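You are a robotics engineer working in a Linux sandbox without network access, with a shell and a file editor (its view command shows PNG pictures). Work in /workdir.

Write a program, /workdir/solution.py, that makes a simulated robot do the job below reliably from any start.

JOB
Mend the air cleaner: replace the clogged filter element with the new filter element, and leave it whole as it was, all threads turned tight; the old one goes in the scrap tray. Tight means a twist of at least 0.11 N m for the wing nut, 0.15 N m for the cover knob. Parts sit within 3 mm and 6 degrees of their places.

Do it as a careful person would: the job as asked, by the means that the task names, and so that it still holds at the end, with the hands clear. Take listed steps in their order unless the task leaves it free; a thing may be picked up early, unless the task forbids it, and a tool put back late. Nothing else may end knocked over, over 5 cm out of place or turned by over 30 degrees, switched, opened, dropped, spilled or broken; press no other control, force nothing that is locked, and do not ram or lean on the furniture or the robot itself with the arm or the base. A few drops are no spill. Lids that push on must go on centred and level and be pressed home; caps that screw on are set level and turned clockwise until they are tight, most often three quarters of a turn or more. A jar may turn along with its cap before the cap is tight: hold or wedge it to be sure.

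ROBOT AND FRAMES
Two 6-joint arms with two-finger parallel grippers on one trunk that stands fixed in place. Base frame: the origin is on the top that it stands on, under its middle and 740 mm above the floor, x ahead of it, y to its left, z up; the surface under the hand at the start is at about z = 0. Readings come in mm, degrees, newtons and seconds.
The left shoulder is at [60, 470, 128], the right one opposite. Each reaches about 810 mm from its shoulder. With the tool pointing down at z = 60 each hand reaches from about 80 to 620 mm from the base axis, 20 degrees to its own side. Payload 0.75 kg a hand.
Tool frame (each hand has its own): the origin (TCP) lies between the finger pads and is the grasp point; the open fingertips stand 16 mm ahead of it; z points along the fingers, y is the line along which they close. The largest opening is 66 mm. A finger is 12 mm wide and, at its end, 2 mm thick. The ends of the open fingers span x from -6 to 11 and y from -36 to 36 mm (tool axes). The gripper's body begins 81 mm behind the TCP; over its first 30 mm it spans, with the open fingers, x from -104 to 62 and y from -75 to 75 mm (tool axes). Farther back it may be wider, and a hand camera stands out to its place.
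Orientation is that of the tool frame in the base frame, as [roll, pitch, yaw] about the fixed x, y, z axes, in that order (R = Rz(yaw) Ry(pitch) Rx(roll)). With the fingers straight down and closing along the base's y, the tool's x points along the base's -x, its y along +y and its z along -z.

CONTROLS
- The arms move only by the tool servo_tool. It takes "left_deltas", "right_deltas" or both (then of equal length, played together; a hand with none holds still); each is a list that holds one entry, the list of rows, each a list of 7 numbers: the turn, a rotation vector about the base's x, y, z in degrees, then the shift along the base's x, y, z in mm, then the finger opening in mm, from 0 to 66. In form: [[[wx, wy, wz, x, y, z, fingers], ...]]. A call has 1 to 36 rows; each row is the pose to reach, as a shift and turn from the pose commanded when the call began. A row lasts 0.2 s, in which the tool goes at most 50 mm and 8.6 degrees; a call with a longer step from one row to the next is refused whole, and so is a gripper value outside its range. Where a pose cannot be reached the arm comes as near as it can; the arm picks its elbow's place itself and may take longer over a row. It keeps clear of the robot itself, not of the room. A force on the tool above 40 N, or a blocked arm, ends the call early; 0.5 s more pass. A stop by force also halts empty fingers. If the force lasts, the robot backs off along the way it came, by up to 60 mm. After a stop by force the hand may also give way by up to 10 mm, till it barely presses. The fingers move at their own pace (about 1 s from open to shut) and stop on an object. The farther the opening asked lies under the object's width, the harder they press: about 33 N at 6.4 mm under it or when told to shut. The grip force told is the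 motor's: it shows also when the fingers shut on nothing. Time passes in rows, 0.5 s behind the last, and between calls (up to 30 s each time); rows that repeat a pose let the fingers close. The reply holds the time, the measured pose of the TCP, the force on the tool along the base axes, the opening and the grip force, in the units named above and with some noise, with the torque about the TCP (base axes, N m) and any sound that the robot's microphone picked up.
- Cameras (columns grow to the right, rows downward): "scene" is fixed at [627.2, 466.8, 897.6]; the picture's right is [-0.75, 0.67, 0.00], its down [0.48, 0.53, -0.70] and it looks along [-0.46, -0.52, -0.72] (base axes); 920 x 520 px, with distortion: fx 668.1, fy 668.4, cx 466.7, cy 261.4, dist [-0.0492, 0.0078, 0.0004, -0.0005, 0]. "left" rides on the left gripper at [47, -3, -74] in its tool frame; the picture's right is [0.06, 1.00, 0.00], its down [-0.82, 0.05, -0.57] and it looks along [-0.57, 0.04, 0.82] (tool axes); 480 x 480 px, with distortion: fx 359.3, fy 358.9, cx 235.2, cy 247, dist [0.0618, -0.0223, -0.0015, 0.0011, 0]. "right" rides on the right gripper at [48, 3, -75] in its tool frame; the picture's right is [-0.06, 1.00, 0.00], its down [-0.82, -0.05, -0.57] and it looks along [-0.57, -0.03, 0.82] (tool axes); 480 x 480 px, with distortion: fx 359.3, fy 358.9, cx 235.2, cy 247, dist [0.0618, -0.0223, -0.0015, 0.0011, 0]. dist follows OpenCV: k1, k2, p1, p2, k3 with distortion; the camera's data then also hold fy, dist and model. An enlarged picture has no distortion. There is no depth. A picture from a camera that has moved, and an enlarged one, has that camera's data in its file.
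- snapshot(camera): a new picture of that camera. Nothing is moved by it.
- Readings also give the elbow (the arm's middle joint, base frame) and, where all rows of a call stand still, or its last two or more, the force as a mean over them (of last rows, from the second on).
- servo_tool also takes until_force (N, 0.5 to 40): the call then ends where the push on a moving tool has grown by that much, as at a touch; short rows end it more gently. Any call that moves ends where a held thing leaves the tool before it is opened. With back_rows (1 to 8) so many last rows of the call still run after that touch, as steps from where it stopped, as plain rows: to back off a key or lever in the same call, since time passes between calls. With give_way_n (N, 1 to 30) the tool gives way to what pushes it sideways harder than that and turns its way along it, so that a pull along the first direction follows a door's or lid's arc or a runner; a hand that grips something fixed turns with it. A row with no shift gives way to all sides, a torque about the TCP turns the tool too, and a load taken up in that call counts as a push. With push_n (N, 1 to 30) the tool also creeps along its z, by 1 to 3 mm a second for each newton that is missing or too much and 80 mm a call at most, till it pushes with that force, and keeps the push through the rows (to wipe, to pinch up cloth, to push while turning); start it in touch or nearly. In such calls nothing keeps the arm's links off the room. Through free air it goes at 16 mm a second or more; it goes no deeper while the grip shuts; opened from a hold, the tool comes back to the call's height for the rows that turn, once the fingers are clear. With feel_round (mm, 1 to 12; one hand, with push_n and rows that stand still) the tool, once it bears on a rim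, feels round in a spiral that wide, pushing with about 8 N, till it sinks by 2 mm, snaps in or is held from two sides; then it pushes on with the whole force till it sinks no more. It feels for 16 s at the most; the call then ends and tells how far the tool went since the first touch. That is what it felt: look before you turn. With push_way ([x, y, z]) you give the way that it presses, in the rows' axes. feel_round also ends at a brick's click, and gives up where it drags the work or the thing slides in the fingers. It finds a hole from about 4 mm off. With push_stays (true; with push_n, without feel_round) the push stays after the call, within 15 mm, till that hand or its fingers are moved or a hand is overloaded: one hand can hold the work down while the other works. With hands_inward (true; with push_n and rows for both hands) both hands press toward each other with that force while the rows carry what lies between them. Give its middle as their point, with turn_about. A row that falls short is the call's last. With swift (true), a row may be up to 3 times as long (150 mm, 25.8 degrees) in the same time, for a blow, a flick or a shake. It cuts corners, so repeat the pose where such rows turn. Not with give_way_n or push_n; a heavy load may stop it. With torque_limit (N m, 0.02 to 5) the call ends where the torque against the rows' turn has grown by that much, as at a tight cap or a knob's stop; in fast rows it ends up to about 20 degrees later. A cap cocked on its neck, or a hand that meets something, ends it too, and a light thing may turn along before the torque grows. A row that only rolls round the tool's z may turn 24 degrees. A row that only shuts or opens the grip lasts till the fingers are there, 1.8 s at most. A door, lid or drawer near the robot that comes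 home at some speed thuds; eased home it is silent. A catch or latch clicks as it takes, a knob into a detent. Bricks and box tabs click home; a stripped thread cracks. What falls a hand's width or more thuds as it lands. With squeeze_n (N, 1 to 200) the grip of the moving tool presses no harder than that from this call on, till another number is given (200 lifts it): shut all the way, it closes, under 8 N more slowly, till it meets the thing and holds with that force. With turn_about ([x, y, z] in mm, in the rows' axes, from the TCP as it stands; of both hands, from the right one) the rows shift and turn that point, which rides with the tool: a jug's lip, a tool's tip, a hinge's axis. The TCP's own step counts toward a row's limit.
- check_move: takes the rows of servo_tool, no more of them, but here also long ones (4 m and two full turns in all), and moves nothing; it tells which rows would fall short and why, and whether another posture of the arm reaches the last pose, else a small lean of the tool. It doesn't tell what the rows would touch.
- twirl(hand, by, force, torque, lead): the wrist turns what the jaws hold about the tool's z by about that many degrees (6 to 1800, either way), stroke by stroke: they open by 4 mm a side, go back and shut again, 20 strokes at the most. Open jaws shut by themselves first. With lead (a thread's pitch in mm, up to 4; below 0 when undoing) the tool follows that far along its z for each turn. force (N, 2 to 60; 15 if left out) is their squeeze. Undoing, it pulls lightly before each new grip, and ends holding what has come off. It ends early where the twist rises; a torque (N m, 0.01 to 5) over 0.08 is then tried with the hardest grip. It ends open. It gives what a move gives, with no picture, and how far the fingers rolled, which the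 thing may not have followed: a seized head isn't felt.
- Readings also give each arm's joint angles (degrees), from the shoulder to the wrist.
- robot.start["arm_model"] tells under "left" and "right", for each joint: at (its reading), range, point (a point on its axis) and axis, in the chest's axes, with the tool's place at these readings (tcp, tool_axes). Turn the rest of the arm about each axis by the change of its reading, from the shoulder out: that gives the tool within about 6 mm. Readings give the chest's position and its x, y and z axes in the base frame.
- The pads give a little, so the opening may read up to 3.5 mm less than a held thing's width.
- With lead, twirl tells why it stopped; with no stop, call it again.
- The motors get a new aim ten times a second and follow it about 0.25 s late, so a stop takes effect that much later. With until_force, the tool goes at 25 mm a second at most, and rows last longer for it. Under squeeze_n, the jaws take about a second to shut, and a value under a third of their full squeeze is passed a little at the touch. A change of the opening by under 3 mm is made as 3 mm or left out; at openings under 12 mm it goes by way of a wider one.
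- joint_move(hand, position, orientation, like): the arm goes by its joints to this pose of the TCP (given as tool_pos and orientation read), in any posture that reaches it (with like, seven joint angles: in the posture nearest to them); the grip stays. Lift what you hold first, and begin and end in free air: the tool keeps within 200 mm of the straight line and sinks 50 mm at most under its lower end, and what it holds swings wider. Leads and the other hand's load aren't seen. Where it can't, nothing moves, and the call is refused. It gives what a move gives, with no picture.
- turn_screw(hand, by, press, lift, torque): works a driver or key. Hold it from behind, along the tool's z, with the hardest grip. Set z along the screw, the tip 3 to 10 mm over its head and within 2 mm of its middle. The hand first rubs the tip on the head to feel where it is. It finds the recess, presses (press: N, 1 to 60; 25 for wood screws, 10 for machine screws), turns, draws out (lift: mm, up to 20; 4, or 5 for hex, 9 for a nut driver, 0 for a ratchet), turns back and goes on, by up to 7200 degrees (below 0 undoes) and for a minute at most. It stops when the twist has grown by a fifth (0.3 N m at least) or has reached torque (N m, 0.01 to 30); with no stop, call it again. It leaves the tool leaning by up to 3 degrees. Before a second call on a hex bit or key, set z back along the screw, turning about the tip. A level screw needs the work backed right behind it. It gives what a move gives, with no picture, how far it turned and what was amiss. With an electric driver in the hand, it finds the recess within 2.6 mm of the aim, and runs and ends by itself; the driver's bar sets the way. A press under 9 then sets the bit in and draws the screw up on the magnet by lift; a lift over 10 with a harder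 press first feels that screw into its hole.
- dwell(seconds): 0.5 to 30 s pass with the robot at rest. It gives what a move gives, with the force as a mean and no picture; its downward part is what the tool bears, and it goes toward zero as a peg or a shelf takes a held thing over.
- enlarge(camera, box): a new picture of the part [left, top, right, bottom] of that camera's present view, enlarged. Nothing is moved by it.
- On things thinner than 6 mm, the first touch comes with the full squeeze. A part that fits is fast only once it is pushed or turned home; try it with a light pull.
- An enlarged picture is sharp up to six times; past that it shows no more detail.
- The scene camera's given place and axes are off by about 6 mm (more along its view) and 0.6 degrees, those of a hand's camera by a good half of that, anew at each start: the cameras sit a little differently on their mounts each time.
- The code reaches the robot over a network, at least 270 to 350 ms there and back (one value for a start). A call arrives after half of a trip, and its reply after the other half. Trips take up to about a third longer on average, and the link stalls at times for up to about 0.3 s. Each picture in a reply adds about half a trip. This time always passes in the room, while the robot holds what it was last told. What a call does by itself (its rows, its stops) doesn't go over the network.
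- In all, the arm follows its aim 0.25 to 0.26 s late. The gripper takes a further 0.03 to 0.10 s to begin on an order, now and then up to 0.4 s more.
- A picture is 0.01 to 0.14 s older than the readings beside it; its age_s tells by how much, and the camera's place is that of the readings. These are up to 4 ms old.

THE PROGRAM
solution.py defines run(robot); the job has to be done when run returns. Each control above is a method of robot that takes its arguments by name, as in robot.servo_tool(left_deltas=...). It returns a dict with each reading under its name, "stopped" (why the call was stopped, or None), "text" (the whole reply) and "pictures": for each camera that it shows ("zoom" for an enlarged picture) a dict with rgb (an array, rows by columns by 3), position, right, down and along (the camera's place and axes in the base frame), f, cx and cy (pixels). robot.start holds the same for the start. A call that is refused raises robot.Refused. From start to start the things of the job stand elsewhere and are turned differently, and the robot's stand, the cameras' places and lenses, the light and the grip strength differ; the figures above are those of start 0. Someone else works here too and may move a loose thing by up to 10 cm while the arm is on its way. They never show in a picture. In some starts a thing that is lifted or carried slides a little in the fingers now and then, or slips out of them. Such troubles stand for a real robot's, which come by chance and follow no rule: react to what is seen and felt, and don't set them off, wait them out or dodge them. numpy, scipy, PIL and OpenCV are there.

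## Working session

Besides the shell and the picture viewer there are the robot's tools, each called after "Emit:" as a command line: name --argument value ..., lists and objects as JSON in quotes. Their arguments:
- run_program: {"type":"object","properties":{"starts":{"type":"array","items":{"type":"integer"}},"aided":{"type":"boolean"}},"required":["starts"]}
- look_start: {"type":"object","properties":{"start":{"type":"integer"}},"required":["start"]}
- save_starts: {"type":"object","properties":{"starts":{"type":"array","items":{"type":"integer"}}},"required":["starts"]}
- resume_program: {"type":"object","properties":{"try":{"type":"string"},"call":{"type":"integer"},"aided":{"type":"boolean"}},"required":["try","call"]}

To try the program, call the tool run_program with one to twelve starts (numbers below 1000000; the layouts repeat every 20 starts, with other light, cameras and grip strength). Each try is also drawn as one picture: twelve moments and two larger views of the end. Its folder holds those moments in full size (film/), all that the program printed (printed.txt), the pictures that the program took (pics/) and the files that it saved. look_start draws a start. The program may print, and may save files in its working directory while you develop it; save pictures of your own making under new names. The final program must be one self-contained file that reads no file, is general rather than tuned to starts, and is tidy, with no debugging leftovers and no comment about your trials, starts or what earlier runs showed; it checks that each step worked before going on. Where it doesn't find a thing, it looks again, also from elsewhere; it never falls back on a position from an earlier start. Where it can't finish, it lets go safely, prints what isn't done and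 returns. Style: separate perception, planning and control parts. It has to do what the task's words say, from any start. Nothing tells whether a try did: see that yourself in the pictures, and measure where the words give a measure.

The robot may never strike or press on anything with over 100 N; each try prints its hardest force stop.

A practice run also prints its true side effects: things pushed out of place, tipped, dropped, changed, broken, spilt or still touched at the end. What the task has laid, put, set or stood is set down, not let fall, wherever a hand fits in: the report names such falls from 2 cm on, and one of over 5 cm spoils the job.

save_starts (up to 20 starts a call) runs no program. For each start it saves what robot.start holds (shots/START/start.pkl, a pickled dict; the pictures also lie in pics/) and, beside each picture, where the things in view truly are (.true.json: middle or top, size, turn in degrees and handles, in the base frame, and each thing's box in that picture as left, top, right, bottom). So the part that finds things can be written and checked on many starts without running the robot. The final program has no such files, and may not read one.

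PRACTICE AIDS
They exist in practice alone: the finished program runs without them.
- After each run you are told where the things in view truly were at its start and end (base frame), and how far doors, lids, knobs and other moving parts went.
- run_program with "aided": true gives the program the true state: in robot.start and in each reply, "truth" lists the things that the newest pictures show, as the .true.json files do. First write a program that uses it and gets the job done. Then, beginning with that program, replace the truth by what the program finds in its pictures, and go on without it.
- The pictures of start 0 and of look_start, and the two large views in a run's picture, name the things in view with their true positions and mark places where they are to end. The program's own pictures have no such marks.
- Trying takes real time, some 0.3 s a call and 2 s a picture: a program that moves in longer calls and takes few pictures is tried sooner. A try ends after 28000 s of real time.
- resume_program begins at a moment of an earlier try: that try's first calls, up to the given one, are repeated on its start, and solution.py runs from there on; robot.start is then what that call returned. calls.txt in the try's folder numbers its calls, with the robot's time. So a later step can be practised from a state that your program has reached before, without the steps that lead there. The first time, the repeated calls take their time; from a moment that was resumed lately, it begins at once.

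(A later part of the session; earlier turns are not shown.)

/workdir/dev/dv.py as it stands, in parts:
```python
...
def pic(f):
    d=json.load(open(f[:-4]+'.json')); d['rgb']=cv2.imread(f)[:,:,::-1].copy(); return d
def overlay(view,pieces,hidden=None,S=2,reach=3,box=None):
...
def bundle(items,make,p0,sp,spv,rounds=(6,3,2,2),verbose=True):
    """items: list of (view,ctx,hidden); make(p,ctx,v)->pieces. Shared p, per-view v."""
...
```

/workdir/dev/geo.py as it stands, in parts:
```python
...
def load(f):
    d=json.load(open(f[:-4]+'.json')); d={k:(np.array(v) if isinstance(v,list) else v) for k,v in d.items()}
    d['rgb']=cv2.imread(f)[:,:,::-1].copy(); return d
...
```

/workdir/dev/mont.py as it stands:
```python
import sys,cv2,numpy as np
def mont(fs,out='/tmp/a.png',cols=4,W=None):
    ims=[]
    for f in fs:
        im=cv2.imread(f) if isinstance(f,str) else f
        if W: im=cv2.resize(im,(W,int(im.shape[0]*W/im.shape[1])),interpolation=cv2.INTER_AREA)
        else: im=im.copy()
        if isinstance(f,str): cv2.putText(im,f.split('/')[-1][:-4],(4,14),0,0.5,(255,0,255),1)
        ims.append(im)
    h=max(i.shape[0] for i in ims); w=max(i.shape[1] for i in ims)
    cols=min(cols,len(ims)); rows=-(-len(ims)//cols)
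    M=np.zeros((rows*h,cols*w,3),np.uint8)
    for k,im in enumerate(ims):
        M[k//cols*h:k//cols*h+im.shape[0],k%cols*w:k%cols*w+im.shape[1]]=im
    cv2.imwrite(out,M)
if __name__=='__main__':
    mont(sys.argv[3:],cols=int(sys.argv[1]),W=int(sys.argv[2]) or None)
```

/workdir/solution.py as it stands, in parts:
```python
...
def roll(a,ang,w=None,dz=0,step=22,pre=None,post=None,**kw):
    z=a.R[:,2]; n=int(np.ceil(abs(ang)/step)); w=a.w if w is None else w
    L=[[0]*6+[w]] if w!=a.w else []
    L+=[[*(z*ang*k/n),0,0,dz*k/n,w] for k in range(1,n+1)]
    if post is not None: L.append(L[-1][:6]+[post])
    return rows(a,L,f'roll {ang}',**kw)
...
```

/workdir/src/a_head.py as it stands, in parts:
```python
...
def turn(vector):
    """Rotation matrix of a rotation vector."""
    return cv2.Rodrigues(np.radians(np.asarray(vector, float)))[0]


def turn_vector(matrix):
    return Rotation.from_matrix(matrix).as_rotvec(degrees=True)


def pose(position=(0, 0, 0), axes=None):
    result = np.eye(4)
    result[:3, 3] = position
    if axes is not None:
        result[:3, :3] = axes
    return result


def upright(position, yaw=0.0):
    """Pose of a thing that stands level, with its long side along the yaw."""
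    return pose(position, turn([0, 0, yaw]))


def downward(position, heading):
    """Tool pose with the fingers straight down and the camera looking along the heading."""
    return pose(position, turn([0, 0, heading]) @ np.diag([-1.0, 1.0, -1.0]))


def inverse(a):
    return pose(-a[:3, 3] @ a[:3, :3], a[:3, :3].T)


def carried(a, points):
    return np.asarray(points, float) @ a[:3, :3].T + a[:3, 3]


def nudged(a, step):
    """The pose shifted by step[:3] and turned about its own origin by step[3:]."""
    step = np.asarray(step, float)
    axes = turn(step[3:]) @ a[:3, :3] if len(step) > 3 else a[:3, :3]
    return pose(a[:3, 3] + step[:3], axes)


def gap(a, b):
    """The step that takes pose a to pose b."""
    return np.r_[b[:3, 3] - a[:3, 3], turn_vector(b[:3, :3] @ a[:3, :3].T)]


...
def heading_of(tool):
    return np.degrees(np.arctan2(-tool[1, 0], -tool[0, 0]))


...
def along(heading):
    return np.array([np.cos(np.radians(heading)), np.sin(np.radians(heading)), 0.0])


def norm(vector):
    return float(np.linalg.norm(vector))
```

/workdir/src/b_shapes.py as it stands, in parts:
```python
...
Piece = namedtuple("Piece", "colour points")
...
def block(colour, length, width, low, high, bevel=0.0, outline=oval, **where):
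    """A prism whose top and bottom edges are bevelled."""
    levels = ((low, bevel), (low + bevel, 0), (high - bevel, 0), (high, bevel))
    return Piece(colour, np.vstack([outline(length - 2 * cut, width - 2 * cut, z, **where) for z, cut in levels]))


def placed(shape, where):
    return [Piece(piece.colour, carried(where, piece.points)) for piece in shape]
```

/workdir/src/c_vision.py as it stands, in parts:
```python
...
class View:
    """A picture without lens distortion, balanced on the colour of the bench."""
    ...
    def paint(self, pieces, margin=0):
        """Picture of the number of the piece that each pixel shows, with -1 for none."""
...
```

View /tmp/a.png

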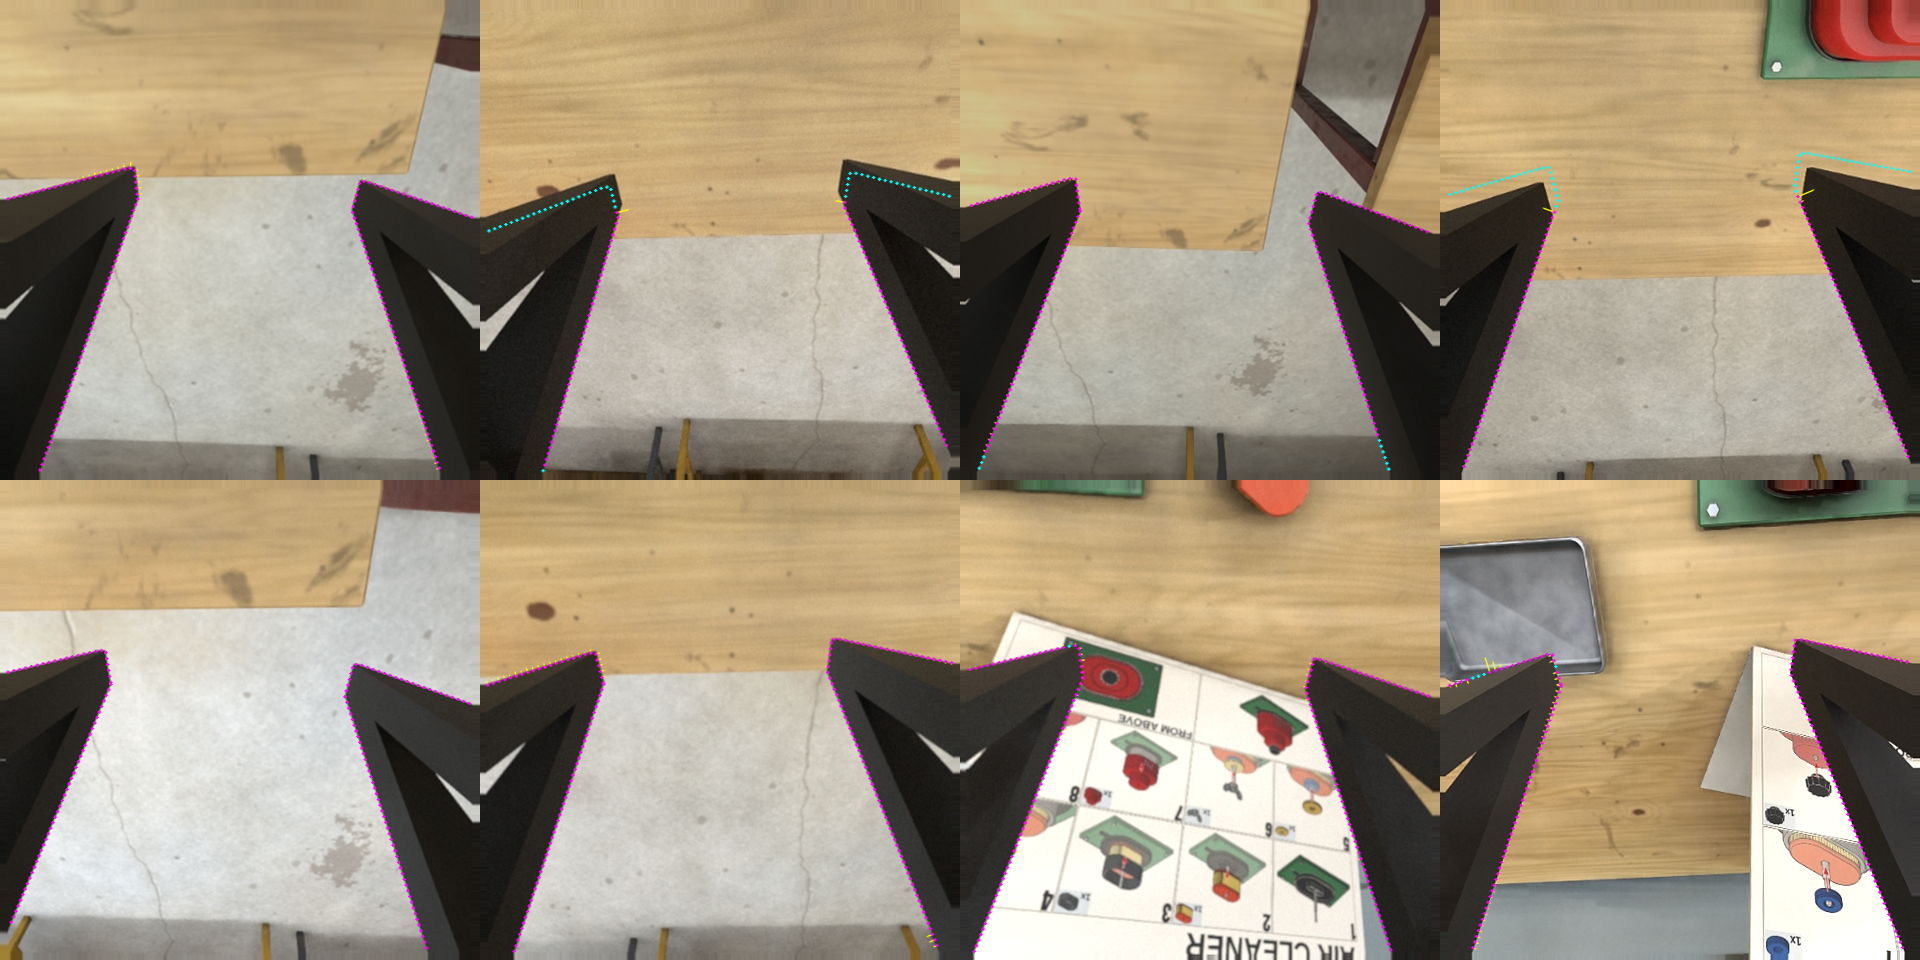

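```bash
cd /workdir; cat > dev/t_fing2.py <<'E'
from dv import *
M=pose([48.6,-2.7,-75.15],turn([-27.98,-26.35,83.58]))
def fingers(p,w):
    xp,xm,yi,yo,zt,bxp,bxm,byi,byo=p[:9]
    P=np.array([[x,y,zt] for x in(xp,xm) for y in (yi,yo)]+[[x,y,-54] for x in(bxp,bxm) for y in(byi,byo)])+[0,w/2,0]
    return [Piece('black',P),Piece('black',P*[1,-1,1])]
def make(p,w,v): return placed(fingers(p,w+v[0]),inverse(nudged(M,p[9:])))
items=[(View(pic(f'runs/004_start4/pics/{f}_left.png')),w,None) for f,w in (('088',40),('090',20),('093',0),('095',66),('006',66),('010',66))]
p0=[8.74,-1.22,0,1.68,16.39,24.17,-21.23,4.2,27.57,-1.3,.3,-2.3,0,0,0]
p,V,st=bundle(items,make,p0,[.1,2,2,2,.1,8,8,4,8,3,3,3,.3,.3,.3],[.1],rounds=(8,6,4,3,2,2,2))
print(np.array(V).T,[(round(s.error,2),round(s.support,2)) for s in st])
mont([overlay(v,make(p,c,x),S=1) for (v,c,_),x in zip(items[:4],V)],cols=4)
E
python3 dev/t_fing2.py
```

```text
p [  8.74  -1.14  -0.33   1.11  16.39  23.76 -24.47   5.8   30.07  -1.69  -0.2   -2.21   0.03  -0.01  -0.31] err 0.953 sup 0.60
p [  8.74  -1.1   -0.44   1.05  16.39  23.53 -25.25   6.15  30.88  -1.83  -0.32  -1.92  -0.01  -0.01  -0.36] err 0.203 sup 0.85
p [  8.74  -1.1   -0.43   1.08  16.39  23.58 -25.22   6.15  30.78  -1.8   -0.36  -1.97  -0.02  -0.01  -0.37] err 0.138 sup 0.85
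p [  8.74  -1.16  -0.32   1.02  16.39  23.72 -24.84   6.03  30.4   -1.68  -0.37  -2.28  -0.02  -0.02  -0.38] err 0.135 sup 0.85
p [  8.74  -1.17  -0.15   1.19  16.39  24.14 -24.16   5.82  29.32  -1.44  -0.4   -2.89  -0.01  -0.02  -0.4 ] err 0.175 sup 0.85
p [  8.74  -1.18  -0.07   1.31  16.39  24.24 -23.87   5.73  29.05  -1.33  -0.4   -3.16  -0.01  -0.01  -0.4 ] err 0.179 sup 0.84
p [  8.74  -1.18  -0.04   1.4   16.39  24.27 -23.75   5.7   28.98  -1.28  -0.41  -3.25  -0.01  -0.01  -0.41] err 0.179 sup 0.83
sd [0.1  0.18 0.1  0.38 0.1  0.5  0.54 0.1  0.71 0.51 0.1  0.43 0.04 0.29 0.05]
[[ 0.13  0.14 -0.14 -0.11 -0.01 -0.01]] [(0.28, np.float64(0.78)), (0.65, np.float64(0.64)), (0.84, np.float64(0.54)), (0.08, np.float64(0.88)), (0.07, np.float64(0.89)), (0.06, np.float64(0.89))]
```

View /tmp/a.png

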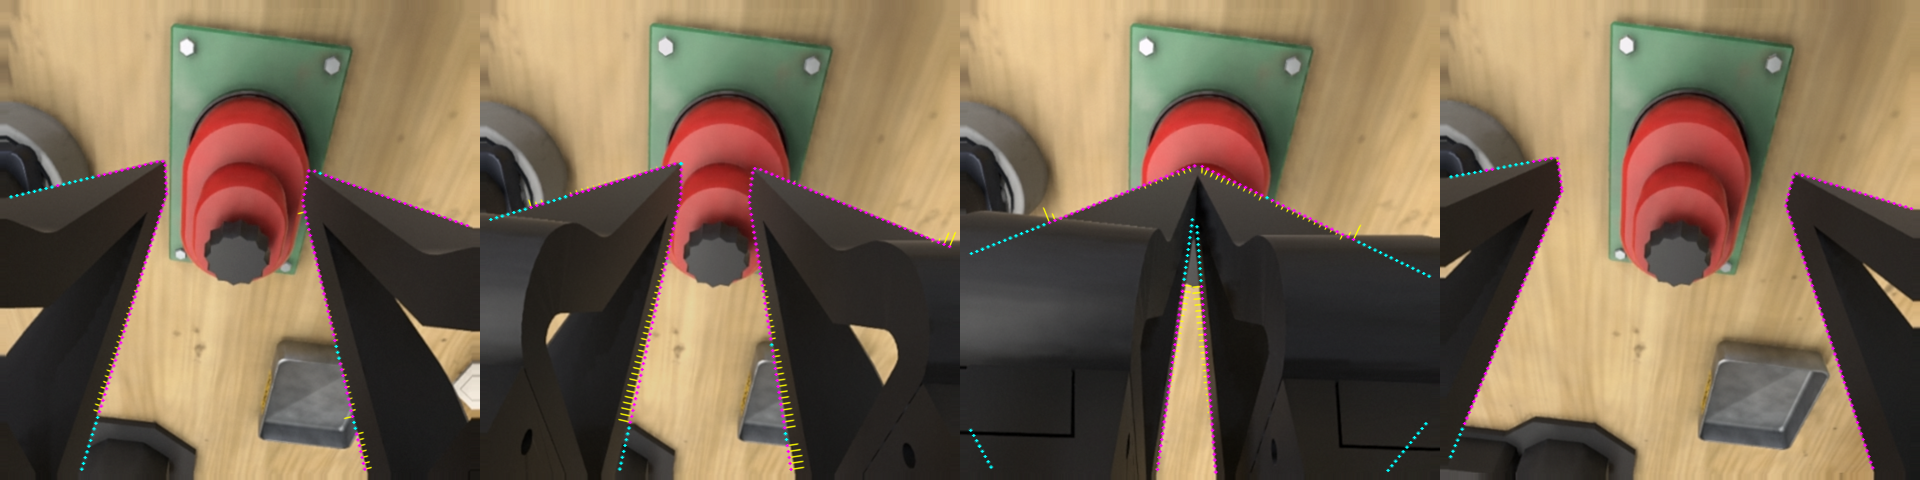

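```bash
cd /workdir; cat >> src/b_shapes.py <<'E'


def fingers(opening, colour="black"):
    """Both fingers in the tool's axes."""
    corners = np.array([[x, y, 16.2] for x in (8.7, -1.2) for y in (-0.1, 1.6)]
                       + [[x, y, -54] for x in (24.1, -22.5) for y in (4.9, 28.2)]) + [0, opening / 2, 0]
    return [Piece(colour, corners), Piece(colour, corners * [1, -1, 1])]
E
cat >> dev/dv.py <<'E'
def toolpose(r,side): return pose(r[side+'_tool_pos'],Rotation.from_euler('xyz',r[side+'_orientation'],degrees=True).as_matrix())
E
cat > dev/t_clean.py <<'E'
from dv import *
C=upright([180,20,0],90)
def cleaner(p):
    bev,bx,by,bd,bz,tl,tw,tz,cl,cw,cz,cb,nl,nw,nb,kd,kz,kb,ox,oy=p
    S=[block('green',190,120,0,10,bev,oblong)]
    S+=[block('grey',bd,bd,10,bz,0.8,centre=(i*bx,j*by)) for i in(1,-1) for j in(1,-1)]
    S+=[block('black',tl,tw,10,tz,0.5),block('red',cl,cw,tz,cz,cb,centre=(ox,oy)),block('red',nl,nw,cz-5,110,nb,centre=(ox,oy)),block('black',kd,kd,kz,132,kb)]
    return S
M=pose([48.6,-2.7,-75.15],turn([-27.98,-26.35,83.58]))
items=[]
for f in '006 010 015 020 025 030 035 040 045 050'.split():
    v=View(pic(f'runs/004_start4/pics/{f}_left.png')); hid=v.paint(placed(fingers(66),inverse(nudged(M,[-1.3,.3,-2.4]))),3)>=0
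    items.append((v,v.told@inverse(M),hid))
E0=[-.5,6.5,1.7,1.3,2.7,3.1]
def make(p,T,v): return placed(cleaner(p),inverse(nudged(nudged(T,E0),v)@M)@C)
p0=[2,83,48,10.3,14.5,124,82,30,118,76,78,2,68,52,2,34.5,118,.5,0,0]
p,V,st=bundle(items,make,p0,[1,1,1,1,1,3,3,3,1,1,3,1,3,1,1,1,2,.5,1,1],[4,4,4,1,1,1],rounds=(8,6,4,3,2,2,2))
print(np.c_[V,[s.error for s in st],[s.support for s in st]])
mont([overlay(v,make(p,c,x),h,S=2,box=(80,0,400,330)) for (v,c,h),x in zip(items[:9:2]+items[5:6],V[:9:2]+V[5:6])],cols=3)
E
python3 dev/t_clean.py
```

```text
p [  1.15  83.17  48.14   9.02  15.66 125.52  83.1   25.13 120.54  77.7   72.36   0.34  67.63  52.39   3.84  34.08 114.47   3.8   -0.04   0.02] err 0.859 sup 0.66
p [  0.98  83.19  48.17   8.83  15.99 125.86  83.13  23.15 120.89  78.01  72.97   1.31  67.85  52.48   4.    34.01 114.15   4.1   -0.1    0.02] err 0.428 sup 0.86
p [  0.71  83.19  48.18   8.78  16.26 125.99  82.9   22.75 120.94  78.03  73.35   1.49  67.85  52.45   3.74  34.01 114.61   3.9   -0.1    0.01] err 0.402 sup 0.89
p [  0.47  83.18  48.2    8.76  16.43 126.05  82.66  22.56 120.91  78.01  73.68   1.54  67.81  52.41   3.5   34.02 115.15   3.64  -0.09  -0.01] err 0.388 sup 0.90
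p [  0.21  83.18  48.22   8.77  16.57 126.09  82.44  22.54 120.84  77.98  74.06   1.57  67.7   52.3    3.13  34.01 115.9    3.25  -0.06  -0.03] err 0.339 sup 0.92
p [  0.09  83.18  48.23   8.78  16.62 126.1   82.33  22.53 120.81  77.96  74.21   1.55  67.66  52.27   2.98  34.02 116.27   3.05  -0.05  -0.05] err 0.351 sup 0.92
p [  0.02  83.19  48.23   8.8   16.63 126.13  82.28  22.47 120.79  77.96  74.29   1.53  67.62  52.27   2.91  34.03 116.44   2.96  -0.03  -0.05] err 0.338 sup 0.91
sd [0.3  0.09 0.07 0.11 0.3  0.21 0.22 0.99 0.22 0.14 0.94 0.9  0.57 0.4  0.41 0.12 0.49 0.26 0.08 0.04]
[[-1.05 -1.82  0.82  0.26 -0.02 -0.24  0.29  0.96]
 [-0.26 -1.3   0.22  0.26 -0.08  0.06  0.3   0.93]
 [ 0.89 -0.48 -0.27  0.33 -0.05  0.08  0.28  0.82]
 [ 0.05 -0.5   0.22  0.32 -0.09  0.14  0.37  0.93]
 [-0.42 -1.3   0.2  -0.09 -0.01  0.03  0.29  0.75]
 [-0.7  -1.27  0.18 -0.31 -0.24 -0.2   0.44  0.82]
 [ 1.33  0.26  0.03  0.32  0.09  0.05  0.39  0.95]
 [ 3.06  0.5  -0.71  0.49  0.31 -0.18  0.47  0.9 ]
 [-0.6  -1.12  0.78  0.01  0.02  0.57  0.38  0.86]
 [-0.17 -1.46  0.43  0.31 -0.03  0.02  0.31  0.93]]
```

View /tmp/a.png

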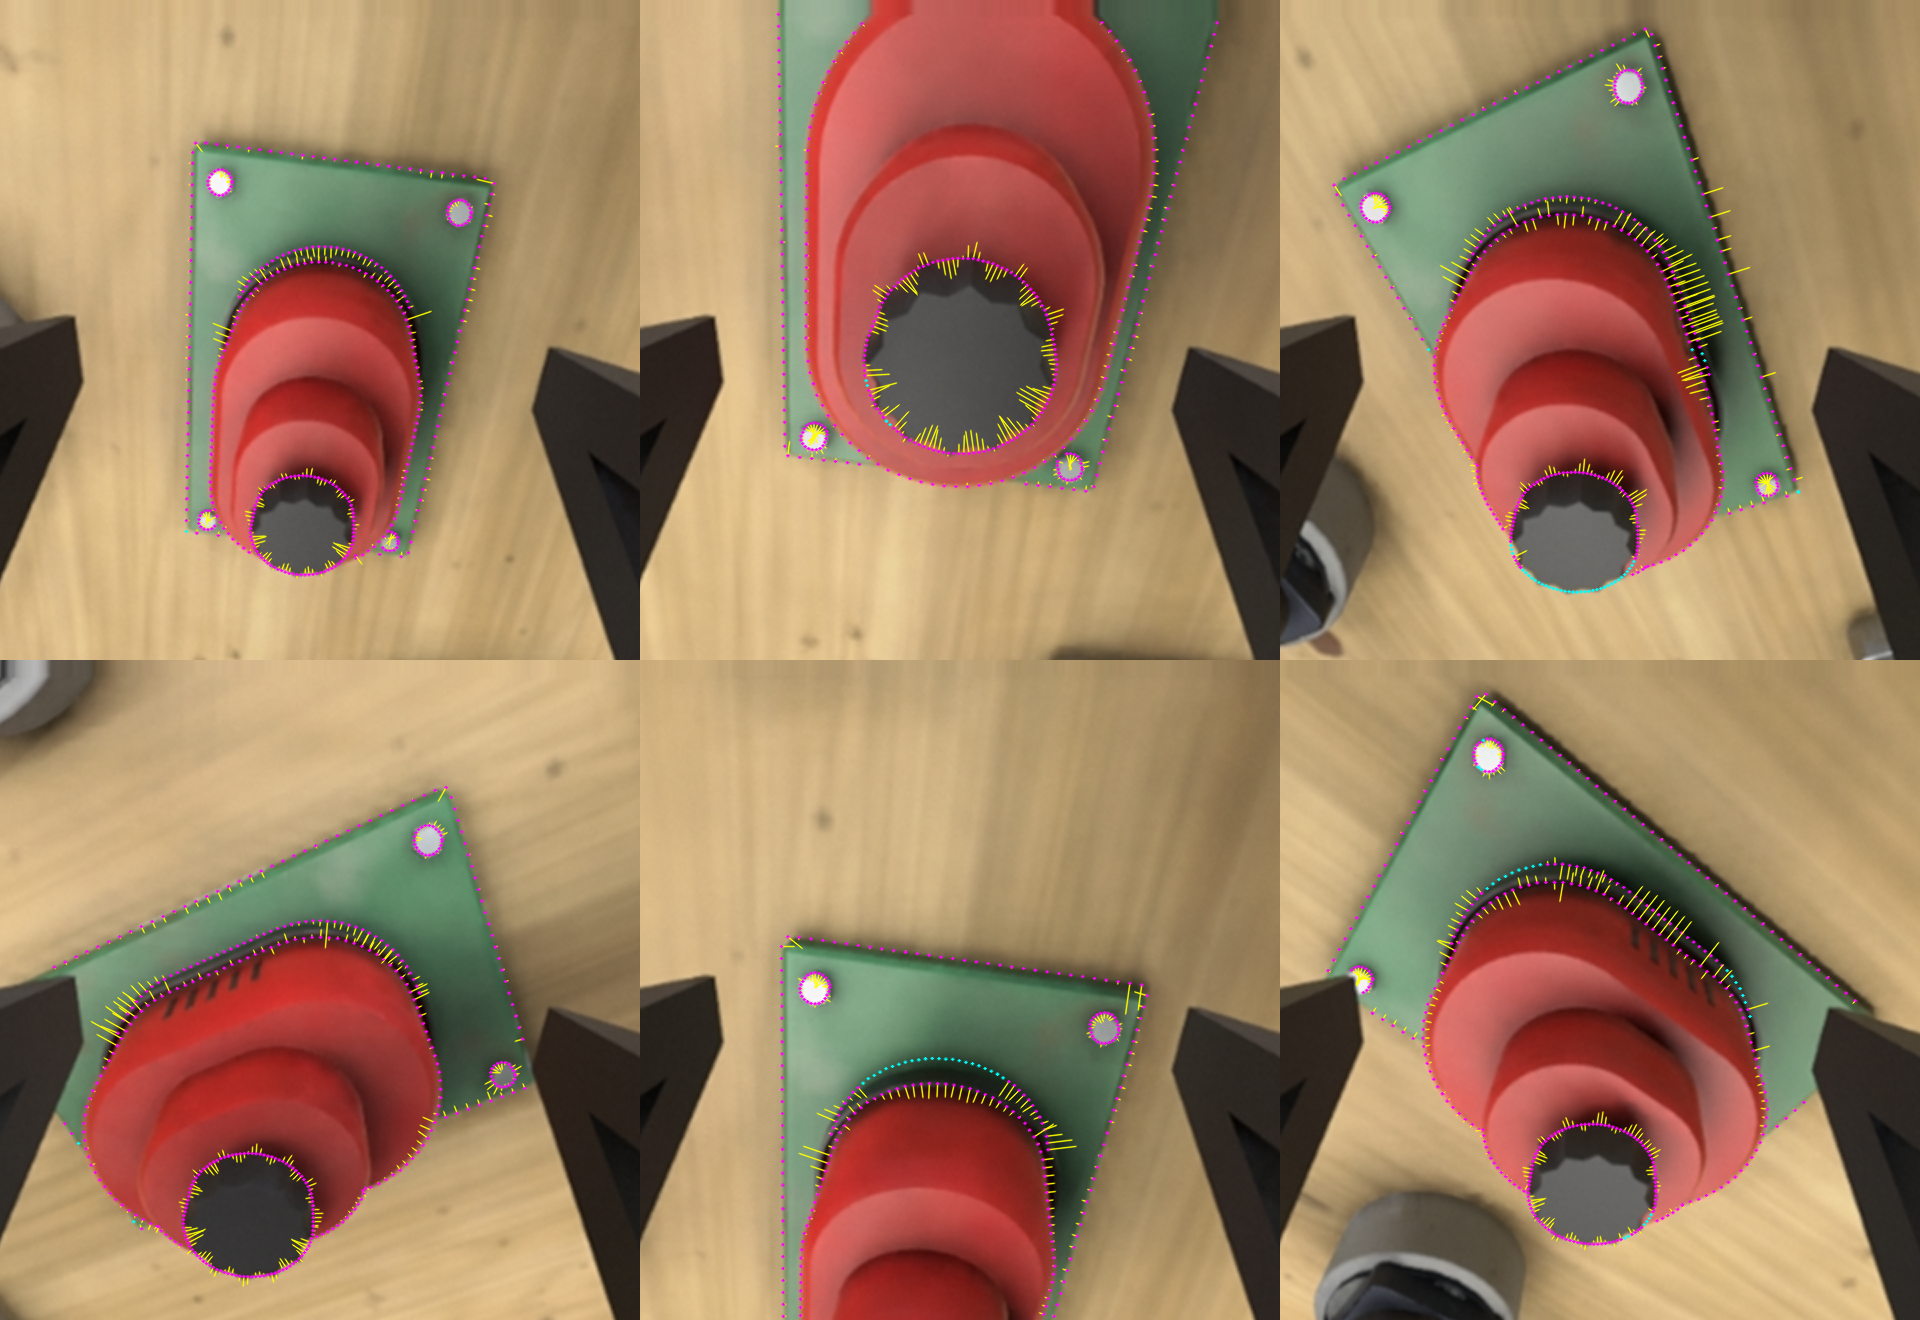

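```bash
cd /workdir; cat > src/e_chain.py <<'E'


# ======================================================================
# Control: one arm
# ======================================================================

JOINTS = [0, 1, 3, 4, 5, 6]


class Chain:
    """Kinematics of one arm."""

    def __init__(self, start, side):
        model = start["arm_model"][side]
        chest = pose(start["chest position"], Rotation.from_matrix(np.array(start["chest axes"]).T).as_matrix())
        self.zero = np.array(model["at"])[JOINTS]
        self.limits = np.array(model["range"])[JOINTS]
        self.points = carried(chest, np.array(model["point"])[JOINTS])
        self.axes = np.array(model["axis"])[JOINTS] @ chest[:3, :3].T
        self.axes /= np.linalg.norm(self.axes, axis=1, keepdims=True)
        self.tool = chest @ pose(model["tcp"], Rotation.from_matrix(np.array(model["tool_axes"]).T).as_matrix())

    def forward(self, angles):
        """The tool's pose, and its step for one degree of each joint."""
        link, axes, points = np.eye(4), [], []
        for axis, point, angle in zip(self.axes, self.points, angles - self.zero):
            axes.append(link[:3, :3] @ axis)
            points.append(carried(link, point))
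            spin = turn(axis * angle)
            link = link @ pose(point - spin @ point, spin)
        tool = link @ self.tool
        shifts = np.radians(np.cross(axes, tool[:3, 3] - np.array(points)))
        return tool, np.vstack([shifts.T, np.array(axes).T])

    def solve(self, tool, guess):
        """Joint angles near the guess for a tool pose."""
        angles = np.array(guess, float)
        for _ in range(30):
            reached, slopes = self.forward(angles)
            step = np.linalg.lstsq(slopes, gap(reached, tool), rcond=1e-6)[0]
            angles += step * min(1.0, 20 / (np.abs(step).max() + 1e-9))
            if np.abs(step).max() < 1e-3:
                break
        return angles
E
cat > dev/x1.py <<'E'
import pickle
np.set_printoptions(precision=2, suppress=True, linewidth=200)
LOG=[]
class Arm:
    def __init__(s,robot,side):
        s.robot=robot; s.side=side; s.chain=Chain(robot.start,side); s.take(robot.start)
        s.command=downward(s.read[:3,3],0); s.opening=66.
        s.slack=np.array([.17,.75,1.,.17,.35,.15])
    def take(s,r):
        s.read=pose(r[s.side+'_tool_pos'],Rotation.from_euler('xyz',r[s.side+'_orientation'],degrees=True).as_matrix())
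        s.q=np.array(r[s.side+'_joint angles'])[JOINTS]
    def play(s,poses,info):
        for k in range(0,len(poses),36):
            P=poses[k:k+36]
            rows=[[*map(float,np.roll(gap(s.command,p),3)),s.opening] for p in P]
            r=s.robot.servo_tool(**{s.side+'_deltas':[rows]}); s.take(r); s.command=s.read if r['stopped'] else P[-1]
            if r['stopped']: print(r['stopped'])
        LOG.append(dict(info,side=s.side,r=r,command=s.command,read=s.read,q=s.q))
    def go(s,target,hold=2,relax=True,ff=1.,speed=35):
        a=s.read; h0=heading_of(a); h1=heading_of(target)
        q0=s.chain.solve(a,s.q); n=int(max(1,np.ceil(norm(gap(a,target)[:3])/speed),np.ceil(abs(h1-h0)/7.)))
        q=q0; P=[]; way=np.zeros(6)
        e0=inverse(downward(a[:3,3],h0))@a
        for k in range(1,n+1):
            t=k/n; T=downward(a[:3,3]*(1-t)+target[:3,3]*t,h0*(1-t)+h1*t)@pose((0,0,0),turn(turn_vector(e0[:3,:3])*(1-t)))
            q1=s.chain.solve(T,q); d=q1-q; way=np.where(np.abs(d)>.02,np.sign(d),way); q=q1
            P.append(nudged(T,s.chain.forward(q)[1]@(way*s.slack*ff)))
        P+=[P[-1]]*hold+([target] if relax else [])
        s.play(P,dict(kind='go',target=target,q0=q0,q1=q,way=way,last=d,hold=hold,relax=relax,ff=ff,slack=s.slack.copy()))
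        print(s.side,'err',gap(target,s.read),'q',s.chain.solve(s.read,q)-q,way)
    def snap(s):
        r=s.robot.snapshot(camera=s.side); LOG.append(dict(kind='snap',side=s.side,r=r,read=s.read,q=s.q))
def run(robot):
    try:
        LOG.append(dict(kind='start',r=robot.start))
        C=None
        for cam in ('scene',):
            for t in robot.start['truth']:
                if 'cover' in t['name']: C=np.array(t['centre'][:2]+[0.])
        tray=[t for t in robot.start['truth'] if 'scrap' in t['name']]
        sg=1 if [t for t in robot.start['truth'] if 'new' in t['name']][0]['centre'][1]>0 else -1
        a=Arm(robot,'left' if sg>0 else 'right'); b=Arm(robot,'right' if sg>0 else 'left')
        b.go(downward([200,-sg*400,250],0)); a.go(downward([220,sg*330,250],0))
        H=-90*sg; rng=np.random.default_rng(1)
        def at(h,d,z): return downward(C-along(h)*d+[0,0,z],h)
        for h,d,z in ((H,70,200),(H,0,175),(H,180,180),(H,180,80),(H,260,60),(H+25*sg,200,180),(H+25*sg,200,80),(H,120,200),(H+45*sg,30,190),(H+80*sg,10,190),(H,30,190),(H-40*sg,50,190),(H-80*sg,50,190),(H-30*sg,200,180),(H-30*sg,200,90),(H,180,180),(H,60,180)):
            a.go(at(h,d,z)); a.snap()
        T=at(H,60,180)
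        for k in range(10):
            d=rng.normal(size=3)*[25,25,0]*(1 if k%2 else .15)+[0,0,rng.uniform(0,10)]
            a.go(nudged(T,np.r_[d,0,0,rng.normal()*10]),hold=k%3+1); a.go(T,hold=k%3+1); a.snap()
    finally: pickle.dump(LOG,open('log.pkl','wb'))
E
cat src/a_head.py src/e_chain.py dev/x1.py > solution.py; python3 - <<'E'
import pickle
for i in (0,3,4,7,11,14):
    s=pickle.load(open(f'/workdir/shots/{i}/start.pkl','rb')); print(i,s['left_orientation'],s['right_orientation'],s['left_tool_pos'],s['right_tool_pos'],s['chest position'])
print(s.keys())
E
```

```text
0 [-179.9, -0.8, -180.0] [-179.8, -0.5, -179.7] [396.3, 470.7, 277.1] [281.2, -349.1, 283.0] [0.1, -0.2, 127.8]
3 [179.4, -0.4, 179.7] [-179.2, -0.4, -179.9] [257.4, 130.9, 312.5] [273.5, -92.4, 280.7] [0.1, 0.0, 128.0]
4 [179.3, -0.5, 179.7] [-179.2, -0.5, -179.7] [270.5, 100.2, 303.1] [274.0, -90.4, 281.0] [-0.2, -0.2, 128.0]
7 [179.4, -0.5, 179.8] [-179.2, -0.5, -179.8] [303.1, 181.7, 281.7] [279.5, -73.1, 280.7] [-0.0, 0.1, 127.9]
11 [179.4, -0.5, 179.8] [-179.3, -0.3, -179.7] [269.5, 101.9, 281.2] [257.4, -131.0, 317.9] [-0.0, 0.0, 128.0]
14 [179.9, -0.7, 179.7] [-179.6, -0.4, -179.9] [300.2, 469.8, 325.0] [265.6, -323.9, 356.7] [0.1, -0.1, 128.1]
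dict_keys(['stopped', 'text', 'time', 'left_tool_pos', 'left_orientation', 'left_contact_force', 'left_torque', 'left_width', 'left_grip_force', 'left_joint angles', 'left_elbow', 'right_tool_pos', 'right_orientation', 'right_contact_force', 'right_torque', 'right_width', 'right_grip_force', 'right_joint angles', 'right_elbow', 'chest position', 'chest axes', 'pictures', 'arm_model'])
```

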